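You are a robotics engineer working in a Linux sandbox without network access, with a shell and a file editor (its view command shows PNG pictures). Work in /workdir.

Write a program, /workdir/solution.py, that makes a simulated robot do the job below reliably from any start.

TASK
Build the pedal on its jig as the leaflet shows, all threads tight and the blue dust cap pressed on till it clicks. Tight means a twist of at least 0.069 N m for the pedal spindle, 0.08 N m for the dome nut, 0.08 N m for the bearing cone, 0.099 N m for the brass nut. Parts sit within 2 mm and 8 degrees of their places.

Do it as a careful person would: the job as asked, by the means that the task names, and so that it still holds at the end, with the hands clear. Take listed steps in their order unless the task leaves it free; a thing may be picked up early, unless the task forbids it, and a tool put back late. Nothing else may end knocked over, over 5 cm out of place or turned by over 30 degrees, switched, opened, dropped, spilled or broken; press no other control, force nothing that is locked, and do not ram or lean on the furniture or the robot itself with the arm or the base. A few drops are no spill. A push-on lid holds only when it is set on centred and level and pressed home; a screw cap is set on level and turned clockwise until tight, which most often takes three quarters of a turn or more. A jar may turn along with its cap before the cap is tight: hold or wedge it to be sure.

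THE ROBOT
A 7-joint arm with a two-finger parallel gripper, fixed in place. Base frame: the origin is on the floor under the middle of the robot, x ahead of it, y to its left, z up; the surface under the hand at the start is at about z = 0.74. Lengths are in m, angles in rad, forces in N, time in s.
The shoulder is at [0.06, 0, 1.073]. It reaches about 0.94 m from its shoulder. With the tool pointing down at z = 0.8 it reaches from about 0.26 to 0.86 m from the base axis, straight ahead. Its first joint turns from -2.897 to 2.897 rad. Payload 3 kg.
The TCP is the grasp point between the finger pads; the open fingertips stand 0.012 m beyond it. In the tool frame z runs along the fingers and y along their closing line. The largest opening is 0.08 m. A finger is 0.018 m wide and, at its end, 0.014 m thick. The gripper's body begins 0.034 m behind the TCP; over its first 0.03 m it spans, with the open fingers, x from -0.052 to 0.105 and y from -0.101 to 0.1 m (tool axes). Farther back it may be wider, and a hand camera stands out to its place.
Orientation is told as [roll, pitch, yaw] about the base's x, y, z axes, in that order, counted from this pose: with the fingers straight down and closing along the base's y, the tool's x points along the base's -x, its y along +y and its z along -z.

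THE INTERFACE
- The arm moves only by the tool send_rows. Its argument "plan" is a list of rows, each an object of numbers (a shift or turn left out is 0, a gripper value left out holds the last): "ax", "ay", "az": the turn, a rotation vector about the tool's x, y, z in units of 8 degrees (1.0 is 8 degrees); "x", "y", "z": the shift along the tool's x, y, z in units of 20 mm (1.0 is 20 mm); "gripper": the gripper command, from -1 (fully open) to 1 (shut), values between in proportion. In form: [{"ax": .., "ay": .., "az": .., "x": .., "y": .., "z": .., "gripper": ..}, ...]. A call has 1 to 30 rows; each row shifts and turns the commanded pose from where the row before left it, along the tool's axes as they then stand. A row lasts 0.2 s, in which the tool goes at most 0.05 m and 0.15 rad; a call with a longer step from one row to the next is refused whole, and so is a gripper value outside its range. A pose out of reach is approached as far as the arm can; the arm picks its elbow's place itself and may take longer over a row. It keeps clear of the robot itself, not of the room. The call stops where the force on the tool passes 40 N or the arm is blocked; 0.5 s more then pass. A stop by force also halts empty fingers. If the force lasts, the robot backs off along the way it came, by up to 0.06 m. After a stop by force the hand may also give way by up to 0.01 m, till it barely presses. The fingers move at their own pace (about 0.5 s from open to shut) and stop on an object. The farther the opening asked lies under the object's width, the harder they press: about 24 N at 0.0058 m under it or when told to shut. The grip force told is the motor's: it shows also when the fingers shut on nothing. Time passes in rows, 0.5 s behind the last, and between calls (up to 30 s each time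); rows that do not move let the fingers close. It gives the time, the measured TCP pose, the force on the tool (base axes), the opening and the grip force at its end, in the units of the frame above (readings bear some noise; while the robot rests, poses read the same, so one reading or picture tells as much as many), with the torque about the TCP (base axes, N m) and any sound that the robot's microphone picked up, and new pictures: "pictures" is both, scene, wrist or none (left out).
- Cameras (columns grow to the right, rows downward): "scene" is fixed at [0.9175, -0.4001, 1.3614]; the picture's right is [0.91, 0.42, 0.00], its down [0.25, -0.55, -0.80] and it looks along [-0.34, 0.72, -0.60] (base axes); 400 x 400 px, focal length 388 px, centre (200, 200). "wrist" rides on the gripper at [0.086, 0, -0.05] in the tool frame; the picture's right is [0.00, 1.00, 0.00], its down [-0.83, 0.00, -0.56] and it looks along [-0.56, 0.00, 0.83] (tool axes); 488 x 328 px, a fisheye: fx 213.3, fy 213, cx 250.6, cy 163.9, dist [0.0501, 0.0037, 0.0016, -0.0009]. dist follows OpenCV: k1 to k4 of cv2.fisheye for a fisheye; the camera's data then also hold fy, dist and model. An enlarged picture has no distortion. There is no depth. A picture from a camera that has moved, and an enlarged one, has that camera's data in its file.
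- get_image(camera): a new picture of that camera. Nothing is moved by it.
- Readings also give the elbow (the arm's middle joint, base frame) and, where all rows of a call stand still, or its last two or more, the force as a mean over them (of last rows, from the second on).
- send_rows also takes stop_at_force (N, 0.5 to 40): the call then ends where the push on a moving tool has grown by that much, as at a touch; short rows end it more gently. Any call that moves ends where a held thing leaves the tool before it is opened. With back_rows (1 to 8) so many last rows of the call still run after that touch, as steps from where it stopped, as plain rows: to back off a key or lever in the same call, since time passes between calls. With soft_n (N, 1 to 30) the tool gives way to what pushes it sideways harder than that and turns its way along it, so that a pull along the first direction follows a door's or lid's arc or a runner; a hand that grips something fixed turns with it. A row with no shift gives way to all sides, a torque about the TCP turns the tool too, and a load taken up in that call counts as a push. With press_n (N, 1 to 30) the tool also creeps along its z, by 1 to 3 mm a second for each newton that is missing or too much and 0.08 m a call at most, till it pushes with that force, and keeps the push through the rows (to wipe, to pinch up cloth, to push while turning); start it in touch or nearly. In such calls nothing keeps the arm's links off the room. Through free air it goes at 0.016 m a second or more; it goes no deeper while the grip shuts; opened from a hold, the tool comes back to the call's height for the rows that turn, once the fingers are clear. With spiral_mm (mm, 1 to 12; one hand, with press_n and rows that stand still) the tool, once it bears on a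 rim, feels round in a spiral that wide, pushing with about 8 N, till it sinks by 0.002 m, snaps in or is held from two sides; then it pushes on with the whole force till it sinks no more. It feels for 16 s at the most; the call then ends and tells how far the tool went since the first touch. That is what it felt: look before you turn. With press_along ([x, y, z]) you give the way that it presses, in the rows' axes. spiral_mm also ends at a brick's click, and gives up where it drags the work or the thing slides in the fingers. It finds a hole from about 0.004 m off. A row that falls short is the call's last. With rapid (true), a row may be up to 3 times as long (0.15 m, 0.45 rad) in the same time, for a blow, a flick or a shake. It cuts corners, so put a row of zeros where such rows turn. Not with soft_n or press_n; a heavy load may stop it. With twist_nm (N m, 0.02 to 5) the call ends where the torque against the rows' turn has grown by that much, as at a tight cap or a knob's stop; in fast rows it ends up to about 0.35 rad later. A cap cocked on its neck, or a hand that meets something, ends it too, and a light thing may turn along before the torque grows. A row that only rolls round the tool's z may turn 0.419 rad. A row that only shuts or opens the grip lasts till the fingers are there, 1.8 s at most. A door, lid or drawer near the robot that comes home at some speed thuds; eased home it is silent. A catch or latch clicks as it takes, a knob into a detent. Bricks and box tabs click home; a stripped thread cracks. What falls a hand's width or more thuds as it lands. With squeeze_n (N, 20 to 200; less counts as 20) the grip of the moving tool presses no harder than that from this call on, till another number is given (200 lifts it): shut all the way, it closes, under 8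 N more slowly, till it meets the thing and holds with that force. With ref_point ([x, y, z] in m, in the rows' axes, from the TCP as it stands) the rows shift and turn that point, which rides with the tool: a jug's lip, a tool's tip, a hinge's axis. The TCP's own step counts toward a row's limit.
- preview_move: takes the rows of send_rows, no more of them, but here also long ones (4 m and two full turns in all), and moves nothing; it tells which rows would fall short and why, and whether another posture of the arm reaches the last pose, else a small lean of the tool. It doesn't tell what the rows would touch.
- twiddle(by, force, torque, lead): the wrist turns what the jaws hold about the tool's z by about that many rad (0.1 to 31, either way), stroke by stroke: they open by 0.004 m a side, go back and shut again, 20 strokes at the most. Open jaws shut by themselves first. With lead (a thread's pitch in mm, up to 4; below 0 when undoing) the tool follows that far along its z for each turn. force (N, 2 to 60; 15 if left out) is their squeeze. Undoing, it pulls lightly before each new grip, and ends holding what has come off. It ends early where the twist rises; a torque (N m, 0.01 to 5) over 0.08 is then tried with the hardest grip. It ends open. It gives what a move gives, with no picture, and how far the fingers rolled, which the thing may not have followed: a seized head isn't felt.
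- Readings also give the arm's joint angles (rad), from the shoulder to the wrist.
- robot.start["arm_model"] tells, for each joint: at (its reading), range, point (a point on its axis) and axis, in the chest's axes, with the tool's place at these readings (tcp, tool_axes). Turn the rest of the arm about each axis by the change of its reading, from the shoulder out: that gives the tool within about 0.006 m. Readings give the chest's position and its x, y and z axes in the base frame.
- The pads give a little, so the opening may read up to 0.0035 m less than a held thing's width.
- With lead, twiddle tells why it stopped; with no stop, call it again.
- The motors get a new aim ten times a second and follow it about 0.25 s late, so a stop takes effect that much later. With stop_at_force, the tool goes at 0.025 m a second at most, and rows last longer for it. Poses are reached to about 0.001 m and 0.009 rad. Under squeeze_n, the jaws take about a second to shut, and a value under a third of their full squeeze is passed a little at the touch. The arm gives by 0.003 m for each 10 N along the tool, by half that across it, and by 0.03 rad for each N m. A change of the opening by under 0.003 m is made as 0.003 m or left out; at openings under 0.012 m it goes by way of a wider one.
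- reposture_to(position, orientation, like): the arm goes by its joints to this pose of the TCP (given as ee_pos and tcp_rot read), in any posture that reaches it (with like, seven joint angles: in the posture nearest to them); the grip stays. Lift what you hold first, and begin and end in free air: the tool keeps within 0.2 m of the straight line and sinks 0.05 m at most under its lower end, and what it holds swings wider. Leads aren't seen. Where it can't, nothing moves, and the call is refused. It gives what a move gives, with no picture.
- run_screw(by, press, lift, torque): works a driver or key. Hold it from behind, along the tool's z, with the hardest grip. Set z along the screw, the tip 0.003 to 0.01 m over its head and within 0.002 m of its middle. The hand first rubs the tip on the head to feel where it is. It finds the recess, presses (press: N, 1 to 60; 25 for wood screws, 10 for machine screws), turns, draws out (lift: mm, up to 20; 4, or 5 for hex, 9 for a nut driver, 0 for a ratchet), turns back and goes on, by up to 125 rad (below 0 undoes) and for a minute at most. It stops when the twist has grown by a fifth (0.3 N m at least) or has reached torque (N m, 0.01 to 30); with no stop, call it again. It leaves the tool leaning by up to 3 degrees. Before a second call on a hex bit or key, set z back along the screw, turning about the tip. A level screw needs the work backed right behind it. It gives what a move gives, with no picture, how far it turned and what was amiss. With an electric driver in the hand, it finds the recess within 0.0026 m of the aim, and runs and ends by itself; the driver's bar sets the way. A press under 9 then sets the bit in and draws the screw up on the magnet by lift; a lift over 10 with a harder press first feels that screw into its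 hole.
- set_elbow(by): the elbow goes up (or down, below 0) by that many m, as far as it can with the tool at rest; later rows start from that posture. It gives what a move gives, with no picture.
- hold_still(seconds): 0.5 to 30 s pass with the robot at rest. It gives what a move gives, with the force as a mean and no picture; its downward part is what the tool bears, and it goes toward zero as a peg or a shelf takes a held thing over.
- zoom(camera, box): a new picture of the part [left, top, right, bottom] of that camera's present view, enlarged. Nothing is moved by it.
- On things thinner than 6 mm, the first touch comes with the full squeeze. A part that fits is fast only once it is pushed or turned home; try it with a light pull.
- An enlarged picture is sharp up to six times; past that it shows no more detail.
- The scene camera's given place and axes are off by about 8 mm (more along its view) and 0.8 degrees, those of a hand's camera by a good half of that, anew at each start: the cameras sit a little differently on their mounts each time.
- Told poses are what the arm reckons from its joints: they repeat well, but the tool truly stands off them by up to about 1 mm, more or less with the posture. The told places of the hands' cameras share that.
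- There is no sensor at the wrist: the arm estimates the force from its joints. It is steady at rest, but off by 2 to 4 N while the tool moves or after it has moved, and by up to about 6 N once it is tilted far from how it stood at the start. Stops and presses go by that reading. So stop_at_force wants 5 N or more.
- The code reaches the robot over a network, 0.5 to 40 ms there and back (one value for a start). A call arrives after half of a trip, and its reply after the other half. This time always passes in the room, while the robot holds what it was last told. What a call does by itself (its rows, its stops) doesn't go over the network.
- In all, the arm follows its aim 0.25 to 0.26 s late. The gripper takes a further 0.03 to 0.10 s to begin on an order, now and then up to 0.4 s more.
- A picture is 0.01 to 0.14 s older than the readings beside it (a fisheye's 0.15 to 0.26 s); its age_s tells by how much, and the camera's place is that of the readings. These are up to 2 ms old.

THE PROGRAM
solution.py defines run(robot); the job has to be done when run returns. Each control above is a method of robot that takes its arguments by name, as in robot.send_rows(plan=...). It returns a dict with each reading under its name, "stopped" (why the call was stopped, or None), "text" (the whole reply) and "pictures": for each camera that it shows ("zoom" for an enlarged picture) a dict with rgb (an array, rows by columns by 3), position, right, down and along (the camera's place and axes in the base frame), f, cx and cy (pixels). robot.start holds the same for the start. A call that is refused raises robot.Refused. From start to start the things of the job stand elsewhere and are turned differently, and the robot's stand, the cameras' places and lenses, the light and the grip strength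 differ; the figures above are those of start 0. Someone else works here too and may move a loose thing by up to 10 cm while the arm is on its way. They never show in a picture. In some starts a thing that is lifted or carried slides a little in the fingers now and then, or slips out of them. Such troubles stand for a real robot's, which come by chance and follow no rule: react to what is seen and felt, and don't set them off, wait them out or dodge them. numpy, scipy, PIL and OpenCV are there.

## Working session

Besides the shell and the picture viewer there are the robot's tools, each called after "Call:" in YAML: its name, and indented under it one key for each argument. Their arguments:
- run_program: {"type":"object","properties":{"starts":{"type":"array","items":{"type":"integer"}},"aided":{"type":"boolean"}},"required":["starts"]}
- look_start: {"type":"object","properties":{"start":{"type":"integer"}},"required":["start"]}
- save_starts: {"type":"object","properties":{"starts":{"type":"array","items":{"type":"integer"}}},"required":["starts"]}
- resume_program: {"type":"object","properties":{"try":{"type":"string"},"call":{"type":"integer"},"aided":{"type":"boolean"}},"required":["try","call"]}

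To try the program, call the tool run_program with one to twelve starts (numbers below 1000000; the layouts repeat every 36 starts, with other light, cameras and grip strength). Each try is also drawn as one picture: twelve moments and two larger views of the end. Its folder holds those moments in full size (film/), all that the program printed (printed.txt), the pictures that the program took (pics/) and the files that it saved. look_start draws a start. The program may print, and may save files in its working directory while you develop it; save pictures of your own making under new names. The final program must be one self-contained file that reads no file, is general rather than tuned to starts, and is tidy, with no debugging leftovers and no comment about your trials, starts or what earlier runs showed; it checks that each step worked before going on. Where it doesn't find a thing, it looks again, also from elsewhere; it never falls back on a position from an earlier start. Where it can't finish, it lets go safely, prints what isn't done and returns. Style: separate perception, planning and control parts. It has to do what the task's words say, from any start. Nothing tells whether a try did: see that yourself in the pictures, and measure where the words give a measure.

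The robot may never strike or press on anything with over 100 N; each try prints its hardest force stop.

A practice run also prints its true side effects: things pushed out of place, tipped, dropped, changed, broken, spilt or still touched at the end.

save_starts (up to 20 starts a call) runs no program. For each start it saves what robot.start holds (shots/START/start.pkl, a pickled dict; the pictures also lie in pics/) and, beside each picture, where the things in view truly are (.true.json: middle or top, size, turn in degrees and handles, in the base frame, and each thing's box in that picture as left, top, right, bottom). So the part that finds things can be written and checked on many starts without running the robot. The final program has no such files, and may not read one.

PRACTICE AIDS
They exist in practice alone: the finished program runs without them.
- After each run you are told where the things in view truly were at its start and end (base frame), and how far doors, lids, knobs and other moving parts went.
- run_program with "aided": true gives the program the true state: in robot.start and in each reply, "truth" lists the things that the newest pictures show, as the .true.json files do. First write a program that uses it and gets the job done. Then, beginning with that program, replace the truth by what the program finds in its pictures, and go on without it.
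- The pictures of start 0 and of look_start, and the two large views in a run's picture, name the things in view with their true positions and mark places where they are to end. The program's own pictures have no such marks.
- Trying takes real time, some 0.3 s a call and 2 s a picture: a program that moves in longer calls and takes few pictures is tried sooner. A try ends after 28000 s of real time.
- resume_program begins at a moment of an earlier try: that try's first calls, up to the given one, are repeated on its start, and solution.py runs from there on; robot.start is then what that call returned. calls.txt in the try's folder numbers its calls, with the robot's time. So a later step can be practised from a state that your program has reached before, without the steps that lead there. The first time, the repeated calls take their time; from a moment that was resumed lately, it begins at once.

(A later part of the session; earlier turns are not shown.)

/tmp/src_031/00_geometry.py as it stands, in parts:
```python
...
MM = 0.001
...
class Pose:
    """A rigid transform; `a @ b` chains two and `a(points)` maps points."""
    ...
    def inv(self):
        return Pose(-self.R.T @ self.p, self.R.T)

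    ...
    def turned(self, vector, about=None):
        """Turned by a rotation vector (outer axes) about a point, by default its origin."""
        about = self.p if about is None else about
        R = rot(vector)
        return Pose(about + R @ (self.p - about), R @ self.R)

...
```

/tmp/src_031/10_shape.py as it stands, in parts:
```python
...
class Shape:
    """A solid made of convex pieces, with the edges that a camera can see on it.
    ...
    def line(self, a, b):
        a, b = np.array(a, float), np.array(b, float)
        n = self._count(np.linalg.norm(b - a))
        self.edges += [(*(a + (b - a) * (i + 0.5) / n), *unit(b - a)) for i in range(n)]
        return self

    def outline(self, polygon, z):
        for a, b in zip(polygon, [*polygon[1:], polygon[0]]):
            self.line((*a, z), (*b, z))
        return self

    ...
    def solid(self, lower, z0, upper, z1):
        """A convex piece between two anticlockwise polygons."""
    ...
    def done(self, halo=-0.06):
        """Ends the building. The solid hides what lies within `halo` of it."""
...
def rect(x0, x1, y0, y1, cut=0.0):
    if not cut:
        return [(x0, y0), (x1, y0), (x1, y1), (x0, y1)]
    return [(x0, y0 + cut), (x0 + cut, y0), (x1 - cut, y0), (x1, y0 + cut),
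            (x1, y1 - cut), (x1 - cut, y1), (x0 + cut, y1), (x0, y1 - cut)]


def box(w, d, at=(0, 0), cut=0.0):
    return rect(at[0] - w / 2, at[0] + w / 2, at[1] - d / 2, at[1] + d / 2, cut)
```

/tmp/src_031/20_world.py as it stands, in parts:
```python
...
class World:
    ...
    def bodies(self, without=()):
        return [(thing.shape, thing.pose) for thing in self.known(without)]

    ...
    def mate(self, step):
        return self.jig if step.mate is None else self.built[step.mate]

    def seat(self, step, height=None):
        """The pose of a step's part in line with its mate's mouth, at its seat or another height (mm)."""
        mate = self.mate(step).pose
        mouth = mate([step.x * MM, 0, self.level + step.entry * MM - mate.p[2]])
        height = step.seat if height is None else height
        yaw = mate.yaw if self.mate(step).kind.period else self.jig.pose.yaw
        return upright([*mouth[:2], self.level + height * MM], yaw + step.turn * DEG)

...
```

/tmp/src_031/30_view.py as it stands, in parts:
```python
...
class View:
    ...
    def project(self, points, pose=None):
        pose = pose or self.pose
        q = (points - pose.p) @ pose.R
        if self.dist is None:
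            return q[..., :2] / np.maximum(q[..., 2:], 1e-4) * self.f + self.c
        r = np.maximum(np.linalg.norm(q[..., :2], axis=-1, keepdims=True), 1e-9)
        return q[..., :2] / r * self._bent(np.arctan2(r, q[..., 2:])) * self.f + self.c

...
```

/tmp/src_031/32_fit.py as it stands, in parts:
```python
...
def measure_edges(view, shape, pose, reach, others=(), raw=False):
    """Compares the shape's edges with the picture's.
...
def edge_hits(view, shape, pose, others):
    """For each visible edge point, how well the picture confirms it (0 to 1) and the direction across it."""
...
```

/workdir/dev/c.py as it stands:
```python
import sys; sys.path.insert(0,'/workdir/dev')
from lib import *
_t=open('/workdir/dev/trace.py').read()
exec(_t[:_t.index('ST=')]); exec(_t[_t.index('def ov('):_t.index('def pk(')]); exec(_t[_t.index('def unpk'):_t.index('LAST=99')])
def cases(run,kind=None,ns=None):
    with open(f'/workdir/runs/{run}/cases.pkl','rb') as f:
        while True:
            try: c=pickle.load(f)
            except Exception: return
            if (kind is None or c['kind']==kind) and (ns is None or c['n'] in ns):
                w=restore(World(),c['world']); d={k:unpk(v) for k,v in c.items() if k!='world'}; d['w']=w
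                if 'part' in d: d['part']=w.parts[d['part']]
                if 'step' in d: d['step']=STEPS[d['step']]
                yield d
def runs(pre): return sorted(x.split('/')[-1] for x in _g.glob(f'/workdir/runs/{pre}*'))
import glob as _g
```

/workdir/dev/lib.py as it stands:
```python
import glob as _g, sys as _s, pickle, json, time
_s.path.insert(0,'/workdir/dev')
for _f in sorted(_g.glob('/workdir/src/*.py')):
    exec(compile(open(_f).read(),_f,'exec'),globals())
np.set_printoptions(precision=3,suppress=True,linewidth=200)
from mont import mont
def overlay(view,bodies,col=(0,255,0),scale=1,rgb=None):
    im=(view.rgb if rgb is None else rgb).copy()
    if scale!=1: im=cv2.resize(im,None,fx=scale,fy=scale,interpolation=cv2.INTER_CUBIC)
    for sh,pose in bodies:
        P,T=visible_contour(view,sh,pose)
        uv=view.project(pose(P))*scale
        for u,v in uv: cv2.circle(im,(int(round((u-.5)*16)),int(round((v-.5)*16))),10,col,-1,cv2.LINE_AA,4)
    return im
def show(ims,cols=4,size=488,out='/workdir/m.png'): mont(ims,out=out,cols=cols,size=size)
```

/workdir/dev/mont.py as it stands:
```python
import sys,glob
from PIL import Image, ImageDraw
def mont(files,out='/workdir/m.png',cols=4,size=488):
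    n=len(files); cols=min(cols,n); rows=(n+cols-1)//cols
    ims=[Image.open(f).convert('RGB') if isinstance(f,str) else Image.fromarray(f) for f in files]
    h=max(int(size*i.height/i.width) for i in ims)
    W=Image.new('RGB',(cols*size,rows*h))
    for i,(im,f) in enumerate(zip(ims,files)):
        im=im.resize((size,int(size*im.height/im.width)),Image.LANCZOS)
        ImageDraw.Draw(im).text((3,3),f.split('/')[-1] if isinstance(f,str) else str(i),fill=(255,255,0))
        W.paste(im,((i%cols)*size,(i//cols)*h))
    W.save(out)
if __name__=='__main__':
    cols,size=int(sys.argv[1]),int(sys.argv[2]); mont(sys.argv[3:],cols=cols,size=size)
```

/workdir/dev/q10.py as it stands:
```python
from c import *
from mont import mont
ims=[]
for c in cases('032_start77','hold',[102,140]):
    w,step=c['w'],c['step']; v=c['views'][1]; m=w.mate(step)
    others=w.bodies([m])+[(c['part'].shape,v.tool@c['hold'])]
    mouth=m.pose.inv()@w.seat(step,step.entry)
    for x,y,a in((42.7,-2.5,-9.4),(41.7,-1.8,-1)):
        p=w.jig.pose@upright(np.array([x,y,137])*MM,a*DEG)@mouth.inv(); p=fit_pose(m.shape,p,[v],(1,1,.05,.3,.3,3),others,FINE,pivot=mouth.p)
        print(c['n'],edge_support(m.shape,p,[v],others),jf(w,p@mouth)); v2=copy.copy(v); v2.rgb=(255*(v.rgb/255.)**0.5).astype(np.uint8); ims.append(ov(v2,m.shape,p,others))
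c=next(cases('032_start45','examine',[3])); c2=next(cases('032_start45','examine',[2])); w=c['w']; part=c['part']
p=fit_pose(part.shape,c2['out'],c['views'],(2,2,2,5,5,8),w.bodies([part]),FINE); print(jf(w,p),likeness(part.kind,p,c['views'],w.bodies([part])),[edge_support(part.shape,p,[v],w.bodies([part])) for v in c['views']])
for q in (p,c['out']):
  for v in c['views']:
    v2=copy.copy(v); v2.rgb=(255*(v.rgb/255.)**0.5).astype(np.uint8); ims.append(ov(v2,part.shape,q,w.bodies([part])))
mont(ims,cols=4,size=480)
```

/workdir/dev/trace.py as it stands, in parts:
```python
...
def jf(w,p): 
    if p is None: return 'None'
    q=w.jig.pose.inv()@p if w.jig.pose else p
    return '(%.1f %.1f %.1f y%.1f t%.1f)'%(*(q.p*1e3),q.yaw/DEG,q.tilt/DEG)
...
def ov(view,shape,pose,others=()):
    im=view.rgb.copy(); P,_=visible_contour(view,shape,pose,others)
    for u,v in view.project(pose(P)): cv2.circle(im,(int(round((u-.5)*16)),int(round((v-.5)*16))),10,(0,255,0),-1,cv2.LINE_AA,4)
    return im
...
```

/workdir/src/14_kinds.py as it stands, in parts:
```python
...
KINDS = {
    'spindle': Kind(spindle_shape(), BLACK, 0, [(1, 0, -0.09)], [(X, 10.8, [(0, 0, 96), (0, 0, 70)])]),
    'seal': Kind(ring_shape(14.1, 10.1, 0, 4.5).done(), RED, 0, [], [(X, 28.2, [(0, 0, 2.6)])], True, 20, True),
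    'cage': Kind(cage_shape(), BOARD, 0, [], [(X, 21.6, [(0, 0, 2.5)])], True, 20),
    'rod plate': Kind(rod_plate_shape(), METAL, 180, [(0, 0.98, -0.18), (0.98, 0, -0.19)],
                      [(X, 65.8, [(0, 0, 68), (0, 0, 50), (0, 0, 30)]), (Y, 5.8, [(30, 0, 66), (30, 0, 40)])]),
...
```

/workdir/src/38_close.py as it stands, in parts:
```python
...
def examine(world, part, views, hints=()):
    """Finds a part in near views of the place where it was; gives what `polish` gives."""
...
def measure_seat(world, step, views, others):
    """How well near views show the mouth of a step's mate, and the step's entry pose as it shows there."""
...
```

```bash
cd /workdir/dev && cat q11.py; cat ../src/30_view.py | sed -n 90,174p; python q10.py
```

```text
from c import *
from mont import mont
ims=[]
def rect_(v,p,y):
    xs=np.arange(-14,21,0.1); zs=np.arange(-3,73,0.1)
    P=np.stack(np.broadcast_arrays(xs[:,None],y,zs[None,:]),-1)*MM
    im=sample(v.rgb,v.project(p(P.reshape(-1,3))).reshape(len(xs),len(zs),2)).astype(float).mean(2)
    m=np.median(im[60:280,60:700]); im=np.clip((im/m-0.5)*255,0,255).astype(np.uint8); im=np.dstack([im]*3).copy()
    for z in range(0,71,5): cv2.line(im,(30+z*10,0),(30+z*10,14 if z%10==0 else 7),(255,0,0),1)
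    for x in range(-10,21,5): cv2.line(im,(0,140+x*10),(14 if x%10==0 else 7,140+x*10),(255,0,0),1)
    return im
c=next(cases('032_start45','confirm',[7])); p=c['out']; sg=np.sign(p.R[2,1])
for v in c['views']: ims.append(rect_(v,p,12.8*sg))
n=0
for r in ('032_start75','032_start73','032_start84'):
  for c in cases(r,'confirm'):
    if c['part'].name=='block' and n<3:
        p=c['out']
        for v in c['views']:
            d=unit(p.inv()(v.pose.p)-c['part'].shape.centre)
            if abs(d[1])>0.55 and n<3: ims.append(rect_(v,p,12.8*np.sign(d[1]))); n+=1; print(r,c['n'],d)
from PIL import Image
while len(ims)%2: ims.append(ims[0]*0)
Image.fromarray(np.vstack([np.hstack(ims[i:i+2]) for i in range(0,len(ims),2)])).save('/workdir/m.png')
        size = ((high - low) / max(1, pixel * scale)).astype(int)
        if (size < 12).any():
            return None
        window, part = np.s_[low[1]:high[1], low[0]:high[0]], copy.copy(self)
        part.__dict__.pop('tone', None)
        part.rgb = cv2.resize(self.rgb[window], tuple(size), interpolation=cv2.INTER_AREA)
        part.colours = cv2.resize(self.colours[window], tuple(size), interpolation=cv2.INTER_NEAREST_EXACT)
        part.size, part.f, part.c = size, self.f * size / (high - low), (self.c - low) * size / (high - low)
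        return part

    def colour_at(self, points):
        pixels = self.project(points)
        column, row = np.moveaxis(np.clip(pixels, 0, self.size - 1).astype(int), -1, 0)
        ahead = (points - self.pose.p) @ self.pose.R[:, 2] > 0
        return np.where(self.inside(pixels) & ahead, self.colours[row, column], UNSEEN)

    def covered(self, solids, grow):
        """The pixels that the convex solids (arrays of corners) cover, widened by `grow` pixels."""
        mask = np.zeros(self.rgb.shape[:2], np.uint8)
        for corners in solids:
            pixels = np.clip(self.project(corners), -1e4, 1e4).astype(np.int32)
            cv2.fillConvexPoly(mask, cv2.convexHull(pixels), 1)
        return cv2.dilate(mask, np.ones((2 * grow + 1,) * 2, np.uint8)) > 0

    def hidden(self, points, others=()):
        """Which of the points the hand or the other (shape, pose) pairs hide."""
        return hidden_from(self.pose.p, points, [(s, self.pose @ p) for s, p in self.hand] + list(others))


def hidden_from(eye, points, bodies):
    """Which of the points the (shape, pose) pairs hide from an eye."""
    hidden, rays = np.zeros(len(points), bool), unit(points - eye)
    for shape, pose in bodies:
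        to_centre = pose(shape.centre) - eye
        near = ~hidden & (to_centre @ to_centre - (rays @ to_centre) ** 2 < (shape.radius + MM) ** 2)
        if near.any():
            back = pose.inv()
            hidden[near] = shape.hides(back(points[near]), back(eye))
    return hidden


def sample(image, pixels):
    pixels = (pixels - 0.5).astype(np.float32)
    return cv2.remap(image, pixels[..., 0], pixels[..., 1], cv2.INTER_LINEAR, borderMode=cv2.BORDER_REPLICATE)


def visible_contour(view, shape, pose, others=(), most=500):
    """Points and tangents (shape's frame) of the shape's edges that show in the view."""
    eye = pose.inv()(view.pose.p)
    points, tangents = shape.contour(eye)
    keep = np.flatnonzero(view.inside(view.project(pose(points))))
    keep = keep[::1 + len(keep) // (2 * most)]
    keep = keep[~shape.hides(points[keep], eye)]
    keep = keep[~view.hidden(pose(points[keep]), others)]
    return points[keep], tangents[keep]


def image_normals(view, points, tangents):
    pixels = view.project(points)
    run = unit(view.project(points + 1e-4 * tangents) - pixels)
    return pixels, np.stack([-run[:, 1], run[:, 0]], 1)


def find_edges(view, pixels, normals, reach):
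    """Offset along each normal to the best edge within `reach` pixels, and that edge's strength."""
    step = max(0.5, reach / 14)
    offsets = np.arange(-round(reach / step) - 3, round(reach / step) + 4) * step
    lines = pixels[:, None] + offsets[None, :, None] * normals[:, None]
    run = np.stack([normals[:, 1], -normals[:, 0]], 1)[:, None]
    profile = sum(sample(view.tone, lines + k * run) for k in (-1.5, 0, 1.5)) / 3
    k = 2 if step < 0.8 else 1
    slope = np.linalg.norm(profile[:, 2 * k:] - profile[:, :-2 * k], axis=2)
    offsets = offsets[k:-k]
    mid, left, right = slope[:, 1:-1], slope[:, :-2], slope[:, 2:]
    merit = (mid >= left) * (mid > right) * np.sqrt(mid) * np.exp(-0.7 * (offsets[1:-1] / reach) ** 2)
    best = (np.arange(len(pixels)), merit.argmax(1))
    curve = np.minimum(left[best] - 2 * mid[best] + right[best], -1e-6)
    fine = np.clip(0.5 * (left[best] - right[best]) / curve, -0.5, 0.5)
    return offsets[1:-1][best[1]] + fine * step, mid[best] * (merit[best] > 0)


def edge_weight(strength):
    return np.clip((strength - 0.025) / 0.1, 0, 1)


102 (np.float64(0.5565401739340372), np.float64(117.0)) (42.7 -2.5 137.0 y-10.0 t0.5)
102 (np.float64(0.7043494802765399), np.float64(114.0)) (41.7 -1.7 137.0 y-1.7 t0.5)
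140 (np.float64(0.6142533467353156), np.float64(128.0)) (42.2 -2.7 137.0 y-9.4 t0.7)
140 (np.float64(0.5867463697480381), np.float64(128.0)) (41.9 -2.1 137.0 y0.6 t0.3)
(100.3 -162.5 11.4 y-3.9 t90.0) (np.float64(0.6041800081019272), np.float64(477.0)) [(np.float64(0.5507404755531397), np.float64(265.0)), (np.float64(0.6091502628719382), np.float64(212.0))]
```

View /workdir/m.png

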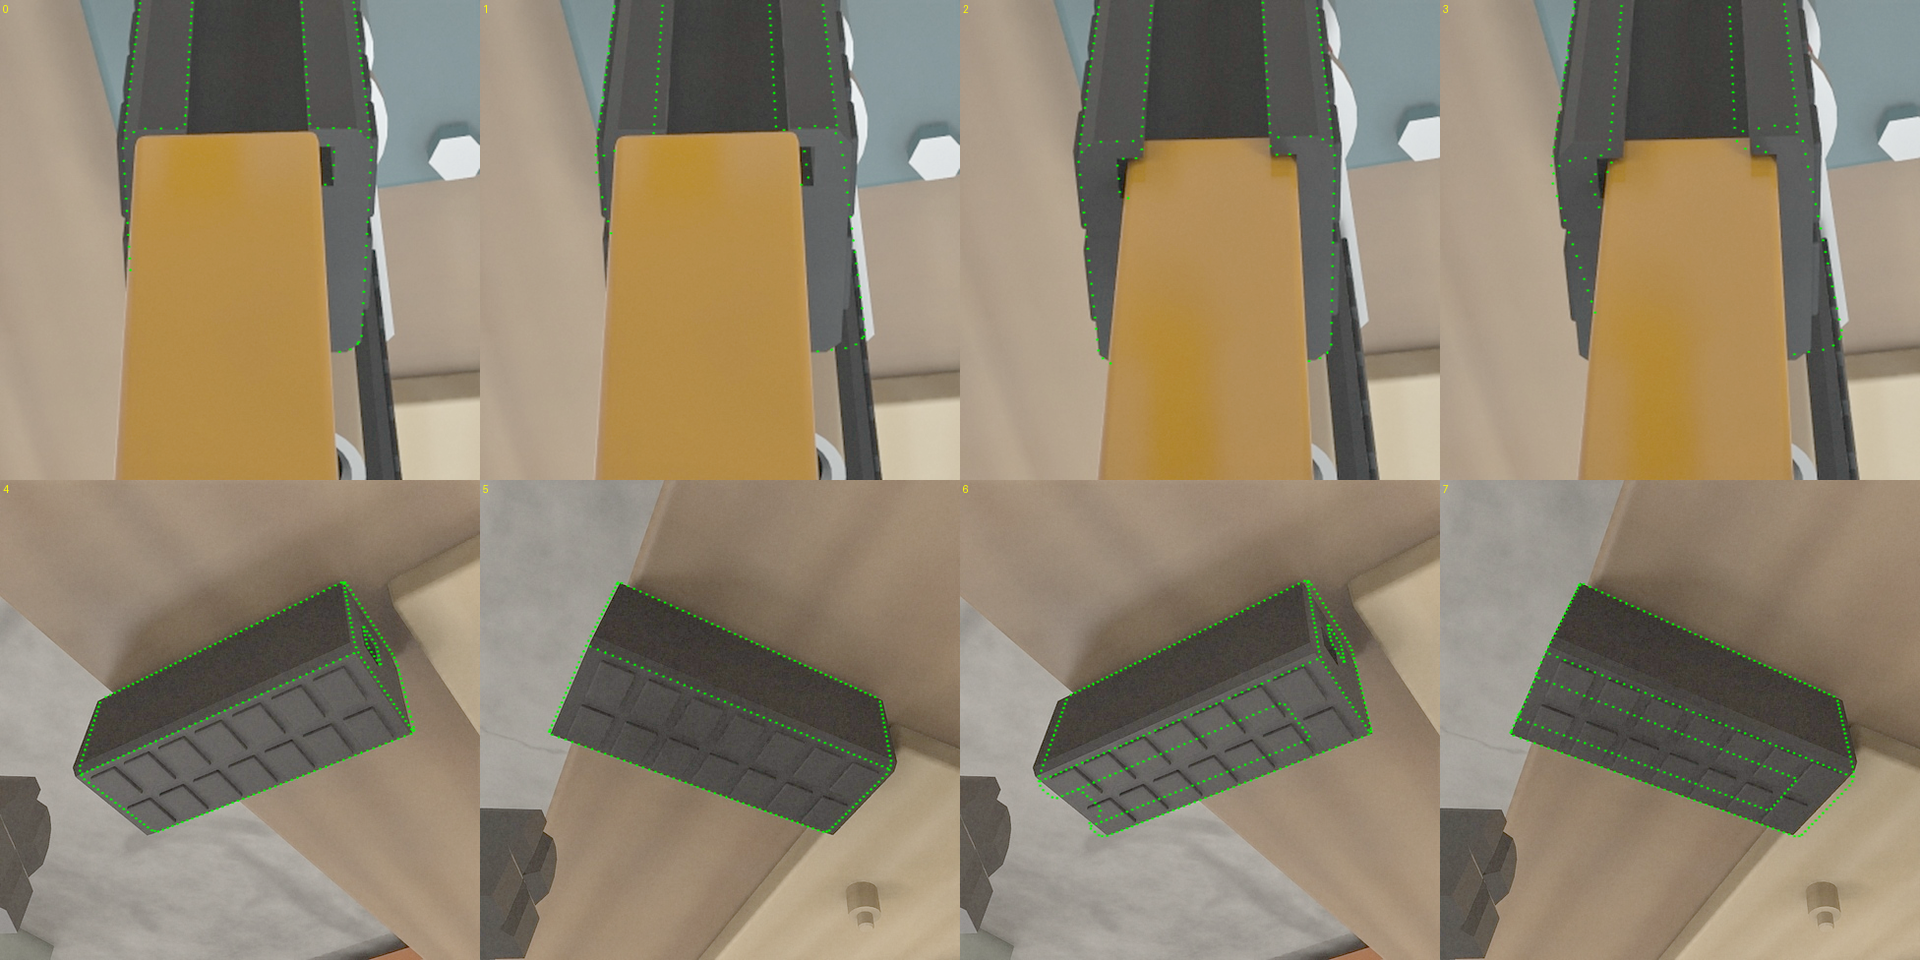

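```bash
cd /workdir/dev && cat > q12.py <<'EOF'
from c import *
import sys
def variant(ch,tr,gap=1.5):
    half = [(-11, -10.5), (-9.5, -12), (16.2, -12), (17.7, -10.5)]
    slot = [(17.7, -6), (15.7, -6), (15.7, -8.4), (11, -8.4)]
    mirrored = [(x, -y) for x, y in (half + slot)[::-1]]
    shape = Shape().outline(half + mirrored[4:], 0).outline(half + slot + mirrored, 69.8)
    shape.outline(box(6.8, 6.8), 0).outline(box(6.8, 6.8), 69.8)
    wall = [(10, -12), *half[2:], (17.7, -8.4), (10, -8.4)]
    pieces = [([*half[:2], (11, -12), (11, 12), *mirrored[-2:]], 69.8), (rect(10, 17.7, -9, 9), 11.2)]
    for polygon in (wall, rect(15.7, 17.7, -9, -6)):
        pieces += [(polygon, 69.8), ([(x, -y) for x, y in polygon[::-1]], 69.8)]
    for polygon, top in pieces:
        shape.solid(polygon, 0, polygon, top)
    for x, y in (half+mirrored[4:] if ch else rect(-10.3, 17, -11.8, 11.8)):
        shape.line((x, y, 0), (x, y, 69.8))
    for y in (-6, 6):
        shape.line((17.7, y, 11.2), (17.7, y, 69.8))
    shape.line((17.7, -6, 11.2), (17.7, 6, 11.2))
    if tr:
        shape.solid(rect(-8,14.5,-12.8,12.8),3.2,rect(-8,14.5,-12.8,12.8),66.8) if 0 else None
        for s in (1,-1):
            p=rect(-8,14.5,*sorted((s*11,s*12.8))); shape.solid(p,3.2,p,66.8)
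            shape.spacing=gap
            for x0 in (-8,4.5):
                for k in range(7):
                    z=3.2+9.45*k; c=[(x0,s*12.8,z),(x0+10,s*12.8,z),(x0+10,s*12.8,z+6.9),(x0,s*12.8,z+6.9)]
                    for i in range(4):
                        if tr==1 or (tr==2 and ((i==3 and x0==-8) or (i==1 and x0!=-8))): shape.line(c[i],c[(i+1)%4])
    return shape.done()
if __name__=='__main__':
  ch,tr,gap=int(sys.argv[1]),int(sys.argv[2]),float(sys.argv[3])
  KINDS['block'].shape=variant(ch,tr,gap)
  out=[f'variant {ch} {tr} {gap}']
  for c in cases('032_start77','hold',[92,98,102,130,136,140,154,162,172]):
    w,step=c['w'],c['step']; v=c['views'][1]; t=time.time()
    others=w.bodies([w.mate(step)])+[(c['part'].shape,v.tool@c['hold'])]
    s,e=measure_seat(w,step,[v],others); out.append(' '.join(map(str,(c['n'],'%.2f'%s,jf(w,e),'%.1fs'%(time.time()-t)))))
  for c in cases('032_start45','examine',[2,3,5,6]):
    t=time.time(); r=examine(c['w'],c['part'],c['views']); out.append(' '.join(map(str,(c['n'],'%.2f'%r[0],r[2],jf(c['w'],r[1]),np.round(r[1].R[2],1),'%.1fs'%(time.time()-t)))))
  print('\n'.join(out))
EOF
nproc; for v in "0 0 1.5" "1 0 1.5" "1 1 3.4" "1 2 1.5" "0 2 1.5" "1 1 1.5"; do OMP_NUM_THREADS=1 python q12.py $v > /tmp/o_${v// /_}.txt 2>&1 & done; wait; cat /tmp/o_*.txt
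```

```text
2
variant 0 0 1.5
92 0.77 (43.3 -1.8 137.0 y-9.1 t0.0) 4.0s
98 0.64 (42.9 -2.3 137.0 y-9.5 t0.0) 3.8s
102 0.72 (41.7 -1.7 137.0 y-1.7 t0.0) 3.8s
130 0.80 (42.6 -2.7 137.0 y-9.5 t0.0) 3.6s
136 0.66 (42.5 -2.5 137.0 y-9.5 t0.0) 3.8s
140 0.61 (41.7 -2.0 137.0 y0.6 t0.0) 4.0s
154 0.78 (42.6 -2.7 137.0 y-8.9 t0.0) 3.7s
162 0.77 (-44.0 1.4 137.0 y178.8 t0.0) 3.7s
172 0.53 (-47.2 0.2 137.0 y178.7 t0.0) 3.7s
2 0.71 False (101.4 -232.9 12.1 y176.0 t90.0) [-0.  1.  0.] 2.3s
3 0.63 False (97.4 -231.8 9.0 y158.2 t90.0) [ 1.  0. -0.] 4.5s
5 0.72 False (99.4 -161.9 12.6 y-3.8 t90.1) [-0.  1. -0.] 2.4s
6 0.58 False (95.6 -229.9 12.1 y-19.7 t89.8) [ 1. -0.  0.] 4.6s
variant 0 2 1.5
92 0.85 (43.2 -1.7 137.0 y-9.2 t0.0) 4.5s
98 0.67 (43.0 -2.4 137.0 y-9.5 t0.0) 3.9s
102 0.67 (41.7 -1.5 137.0 y-1.1 t0.0) 4.3s
130 0.86 (42.5 -2.8 137.0 y-9.9 t0.0) 4.2s
136 0.69 (42.6 -2.5 137.0 y-9.6 t0.0) 4.3s
140 0.69 (42.3 -2.7 137.0 y-9.4 t0.0) 4.5s
154 0.86 (42.4 -2.7 137.0 y-9.0 t0.0) 4.7s
162 0.78 (-44.0 1.4 137.0 y178.7 t0.0) 4.3s
172 0.51 (-47.2 0.3 137.0 y179.2 t0.0) 3.9s
2 0.79 False (99.2 -162.7 12.9 y-3.8 t90.1) [-0.  1. -0.] 2.6s
3 0.68 False (105.9 -162.9 12.8 y176.2 t90.0) [-0. -1. -0.] 5.0s
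5 0.85 True (99.3 -162.1 12.8 y-3.9 t89.9) [-0.  1.  0.] 2.6s
6 0.65 False (99.3 -163.1 12.8 y-3.8 t90.1) [-0.  1. -0.] 4.3s
variant 1 0 1.5
92 0.86 (43.0 -1.7 137.0 y-8.4 t0.0) 4.6s
98 0.72 (42.8 -2.3 137.0 y-9.5 t0.0) 4.4s
102 0.68 (42.3 -2.6 137.0 y-6.0 t0.0) 4.4s
130 0.91 (42.4 -2.7 137.0 y-9.7 t0.0) 4.2s
136 0.73 (42.3 -2.5 137.0 y-9.4 t0.0) 4.5s
140 0.65 (42.0 -2.6 137.0 y-9.3 t0.0) 4.7s
154 0.88 (42.4 -2.7 137.0 y-8.9 t0.0) 4.7s
162 0.80 (-43.9 1.5 137.0 y178.7 t0.0) 4.3s
172 0.45 (-47.2 0.3 137.0 y179.3 t0.0) 4.0s
2 0.79 False (106.0 -163.2 12.2 y176.1 t90.0) [-0. -1. -0.] 2.5s
3 0.80 False (105.9 -162.9 12.7 y176.2 t90.1) [ 0. -1. -0.] 4.8s
5 0.75 False (99.2 -162.3 12.9 y-4.0 t89.7) [0. 1. 0.] 2.6s
6 0.77 False (99.1 -162.8 13.2 y-3.8 t90.3) [ 0.  1. -0.] 4.2s
variant 1 1 1.5
92 0.87 (43.2 -1.7 137.0 y-9.3 t0.0) 6.9s
98 0.77 (42.8 -2.3 137.0 y-9.5 t0.0) 6.5s
102 0.72 (42.6 -2.5 137.0 y-9.9 t0.0) 6.3s
130 0.91 (42.5 -2.7 137.0 y-10.1 t0.0) 6.2s
136 0.75 (42.4 -2.5 137.0 y-9.5 t0.0) 7.2s
140 0.74 (42.2 -2.7 137.0 y-9.3 t0.0) 6.5s
154 0.87 (42.4 -2.7 137.0 y-9.1 t0.0) 5.9s
162 0.77 (-44.0 1.6 137.0 y178.7 t0.0) 5.5s
172 0.45 (-47.2 0.8 137.0 y-179.6 t0.0) 4.0s
2 0.81 False (105.8 -163.1 12.9 y176.2 t90.1) [ 0. -1. -0.] 1.2s
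3 0.74 False (101.3 -232.3 12.6 y176.1 t90.0) [0. 1. 0.] 1.5s
5 0.85 True (99.2 -162.1 12.8 y-3.9 t89.8) [-0.  1.  0.] 0.8s
6 0.76 False (94.4 -231.9 13.1 y-4.0 t90.1) [ 0. -1. -0.] 1.5s
variant 1 1 3.4
92 0.86 (43.2 -1.7 137.0 y-9.2 t0.0) 5.4s
98 0.75 (42.8 -2.3 137.0 y-9.6 t0.0) 5.1s
102 0.69 (42.0 -2.5 137.0 y-5.0 t0.0) 5.0s
130 0.89 (42.5 -2.7 137.0 y-10.0 t0.0) 4.8s
136 0.74 (42.3 -2.5 137.0 y-9.5 t0.0) 5.4s
140 0.70 (42.1 -2.6 137.0 y-9.3 t0.0) 5.8s
154 0.89 (42.3 -2.7 137.0 y-8.9 t0.0) 5.2s
162 0.80 (-43.9 1.6 137.0 y178.7 t0.0) 4.9s
172 0.43 (-47.2 -0.4 137.0 y179.9 t0.0) 5.0s
2 0.83 True (105.8 -163.1 12.9 y176.2 t90.1) [-0. -1. -0.] 2.9s
3 0.77 True (101.2 -232.3 12.6 y176.0 t90.1) [ 0.  1. -0.] 4.6s
5 0.84 True (99.2 -162.2 12.8 y-3.9 t89.8) [-0.  1.  0.] 1.7s
6 0.75 False (94.4 -231.9 13.1 y-4.0 t90.0) [ 0. -1. -0.] 2.0s
variant 1 2 1.5
92 0.88 (43.1 -1.7 137.0 y-9.2 t0.0) 5.1s
98 0.76 (42.8 -2.3 137.0 y-9.5 t0.0) 4.8s
102 0.71 (42.4 -2.5 137.0 y-8.1 t0.0) 4.7s
130 0.87 (42.4 -2.7 137.0 y-9.6 t0.0) 4.6s
136 0.74 (42.5 -2.5 137.0 y-9.4 t0.0) 5.0s
140 0.71 (42.1 -2.7 137.0 y-9.3 t0.0) 5.0s
154 0.89 (42.4 -2.7 137.0 y-8.9 t0.0) 5.1s
162 0.80 (-44.0 1.5 137.0 y178.7 t0.0) 4.5s
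172 0.45 (-47.2 0.4 137.0 y179.4 t0.0) 4.4s
2 0.86 False (105.8 -163.1 12.9 y176.2 t90.1) [-0. -1. -0.] 3.0s
3 0.80 False (105.9 -162.9 12.7 y176.2 t90.1) [ 0. -1. -0.] 4.9s
5 0.84 True (99.2 -162.2 12.8 y-3.9 t89.9) [-0.  1.  0.] 2.3s
6 0.76 False (99.1 -162.5 13.1 y-3.9 t90.1) [ 0.  1. -0.] 2.8s
```

```bash
cd /workdir/dev && cat > q13.py <<'EOF'
from c import *
from mont import mont
import q12
KINDS['block'].shape=q12.variant(1,1,1.5)
ims=[]
def g(v):
    v2=copy.copy(v); v2.rgb=(255*(v.rgb/255.)**0.5).astype(np.uint8); return v2
for c in cases('032_start77','hold',[162,172]):
    w,step=c['w'],c['step']; v=c['views'][1]; m=w.mate(step)
    others=w.bodies([m])+[(c['part'].shape,v.tool@c['hold'])]
    s,e=measure_seat(w,step,[v],others); mouth=m.pose.inv()@w.seat(step,step.entry)
    ims.append(ov(g(v),m.shape,e@mouth.inv(),others))
for c in cases('032_start45','examine',[2,3,5,6]):
    w,part=c['w'],c['part']; r=examine(w,part,c['views']); others=w.bodies([part])
    flips=[r[1]@Pose().turned(math.pi*a,part.shape.centre) for a in (0*X,X,Y,Z)]
    print(c['n'],jf(w,r[1]),[[round(float((edge_hits(v,part.shape,f,others)[0]-0.3).sum())) for v in c['views']] for f in flips],[[len(edge_hits(v,part.shape,f,others)[0]) for v in c['views']] for f in flips])
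    for v in c['views']: ims.append(ov(g(v),part.shape,r[1],others))
mont(ims,cols=4,size=480)
EOF
python q13.py
```

```text
2 (105.8 -163.1 12.9 y176.2 t90.1) [[173], [168], [162], [167]] [[366], [375], [333], [324]]
3 (101.3 -232.3 12.6 y176.1 t90.0) [[129, 170], [123, 165], [110, 147], [116, 160]] [[375, 339], [366, 342], [324, 298], [333, 298]]
5 (99.2 -162.1 12.8 y-3.9 t89.8) [[178], [172], [157], [157]] [[357], [349], [388], [399]]
6 (94.4 -231.9 13.1 y-4.0 t90.1) [[172, 136], [175, 141], [153, 136], [156, 134]] [[349, 359], [357, 348], [399, 388], [388, 399]]
```

View /workdir/m.png

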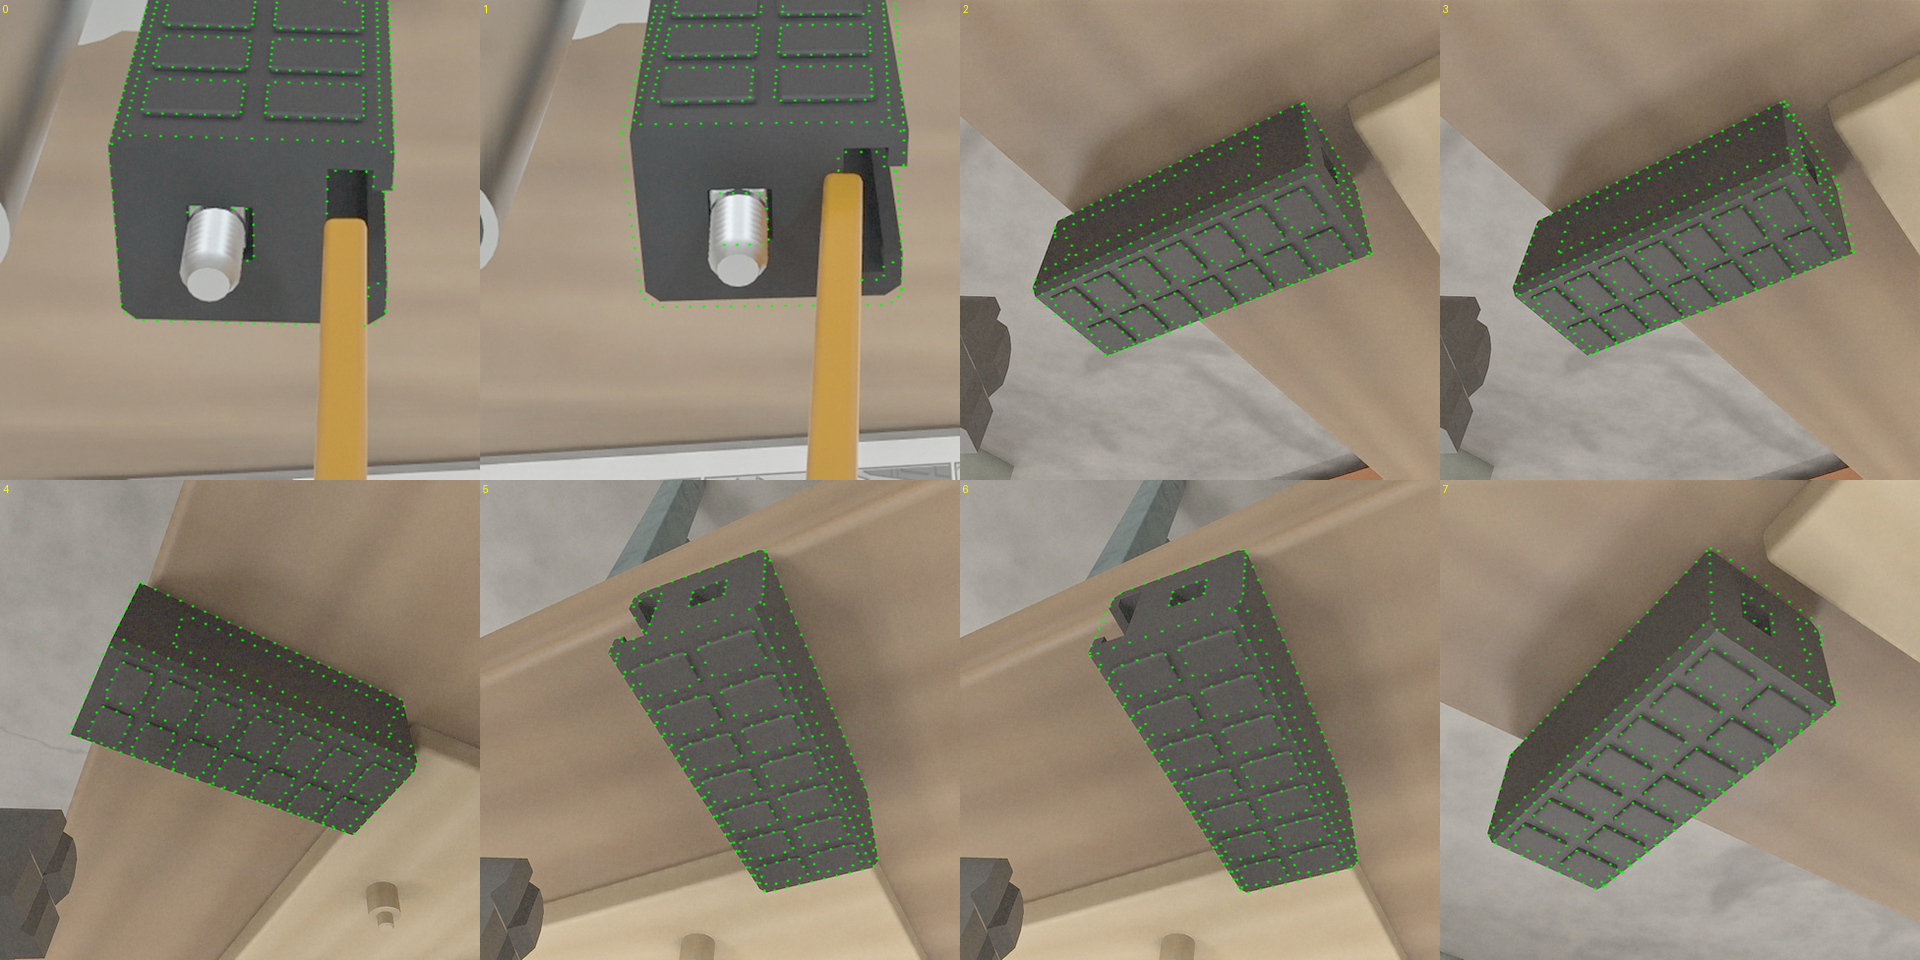

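```bash
cd /workdir/dev && sed -n 1,88p ../src/30_view.py; cat > q14.py <<'EOF'
from c import *
import q12
KINDS['block'].shape=q12.variant(1,1,1.5)
for c in cases('032_start45','examine',[3]):
    w,part=c['w'],c['part']; r=examine(w,part,c['views']); others=w.bodies([part])
    for v in c['views']:
        p,ways,off,trust,px=measure_edges(v,part.shape,r[1],0.8*MM,others); q=r[1].inv()(p)/MM
        m=(abs(abs(q[:,1])-6)<0.01)&(q[:,0]>17); h=edge_hits(v,part.shape,r[1],others)[0]
        print(px/MM,m.sum(),h[m].mean(),trust[m].mean(), v.rgb[tuple(v.project(p[m]).astype(int).T[::-1])].mean(0))
EOF
python q14.py
```

```text
# ----------------------------------------------------------------------------------------------
# Perception
# ----------------------------------------------------------------------------------------------

class View:
    """A picture with its camera. Pixel (0, 0) is the top left corner of the first pixel."""

    def __init__(self, picture):
        self.rgb = np.ascontiguousarray(picture['rgb'])
        self.size = np.array(self.rgb.shape[1::-1])
        axes = np.array([picture['right'], picture['down'], picture['along']], float).T
        self.told = Pose(picture['position'], Rotation.from_matrix(axes).as_matrix())
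        self.pose = self.told
        self.swivel = Pose()    # from the real camera to this picture's
        self.f = np.array([picture['f'], picture.get('fy', picture['f'])], float)
        self.c = np.array([picture['cx'], picture['cy']], float)
        self.dist = np.array(picture['dist'], float) if picture.get('model') == 'fisheye' else None
        self.hand = []          # the hand's shapes and their poses in the camera's frame

    def _bent(self, angle):
        return angle * (1 + sum(k * angle ** (2 * i + 2) for i, k in enumerate(self.dist)))

    def project(self, points, pose=None):
        pose = pose or self.pose
        q = (points - pose.p) @ pose.R
        if self.dist is None:
            return q[..., :2] / np.maximum(q[..., 2:], 1e-4) * self.f + self.c
        r = np.maximum(np.linalg.norm(q[..., :2], axis=-1, keepdims=True), 1e-9)
        return q[..., :2] / r * self._bent(np.arctan2(r, q[..., 2:])) * self.f + self.c

    def rays(self, pixels):
        q = (np.asarray(pixels, float) - self.c) / self.f
        r = np.maximum(np.linalg.norm(q, axis=-1, keepdims=True), 1e-9)
        angles = np.linspace(0, 1.5, 300)
        angle = np.arctan(r) if self.dist is None else np.interp(r, self._bent(angles), angles)
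        return np.concatenate([q / r * np.sin(angle), np.cos(angle)], -1) @ self.pose.R.T

    def on_level(self, pixels, z):
        rays = self.rays(pixels)
        return self.pose.p + rays * (z - self.pose.p[2]) / np.minimum(rays[..., 2:], -1e-3)

    def inside(self, pixels, margin=2):
        return ((pixels > margin) & (pixels < self.size - margin)).all(-1)

    def scale(self, point):
        """Pixels per metre at a point."""
        way = point - self.pose.p
        return self.f[0] / (np.linalg.norm(way) if self.dist is not None else max(way @ self.pose.R[:, 2], 0.02))

    def tone(self):
        """Brightness and two colour differences on a logarithmic scale."""
        r, g, b = cv2.split(cv2.log(cv2.GaussianBlur(self.rgb.astype(np.float32), (0, 0), 0.7) + 14))
        return cv2.merge([(r + g + b) / 3, r - b, 1.2 * (g - (r + b) / 2)])

    def colours(self):
        """The colour class of each pixel, judged against the bench's wood."""
        r, g, b = cv2.split(cv2.log(cv2.GaussianBlur(self.rgb.astype(np.float32), (0, 0), 1.0) + 6))
        light, red, blue = (r + g + b) / 3, r - g, b - g
        probes = np.stack([light[::5, ::5], red[::5, ::5], blue[::5, ::5]], -1).reshape(-1, 3)
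        wood = probes[(probes[:, 1] > 0.08) & (probes[:, 2] < -0.15) & (probes[:, 2] > -0.6)]
        if len(wood) > 0.05 * len(probes):
            wood = np.median(wood[wood[:, 0] <= np.percentile(wood[:, 0], 60)], 0)
        else:
            wood = np.median(probes[:, 0]), 0.25, -0.3
        light, red, blue = light - wood[0], red - wood[1], blue - wood[2]
        classes = np.full(light.shape, WOOD, np.uint8)
        grey = blue - red > 0.27
        for colour, where in ((BOARD, (light > 0.1) & (red < -0.03)), (METAL, grey),
                              (BLACK, (light < -0.95) | grey & (light < -0.45)), (TEAL, red < -0.35),
                              (BLUE, blue > 0.48), (BRASS, blue < -0.17), (AMBER, (blue < -0.25) & (red > 0.13)),
                              (RED, red + blue > 0.3), (UNSEEN, self.rgb.max(2) == 0)):
            classes[where] = colour
        return classes

    def busy(self):
        """Where the picture has sharper edges than wood has."""
        slope = sum(cv2.Sobel(self.tone, cv2.CV_32F, *order) ** 2 for order in ((1, 0), (0, 1))).sum(2)
        seen = cv2.erode(np.uint8(self.colours != UNSEEN), np.ones((15, 15), np.uint8)) > 0
        return seen & (slope > (8 * 0.045) ** 2)

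    def crop(self, points, margin, pixel=0.0):
        """The part around the points, with pixels no finer than `pixel`; None if they are out of view."""
        points = np.atleast_2d(points)
        scale, pixels = self.scale(points.mean(0)), self.project(points)
        low = np.maximum(pixels.min(0) - margin * scale, 0).astype(int)
0.20893406227792619 39 0.5492148020424755 0.36574143 [19.564 17.205 13.744]
0.2087394127071762 39 0.4501998042298722 0.39147946 [17.103 14.538 12.   ]
```

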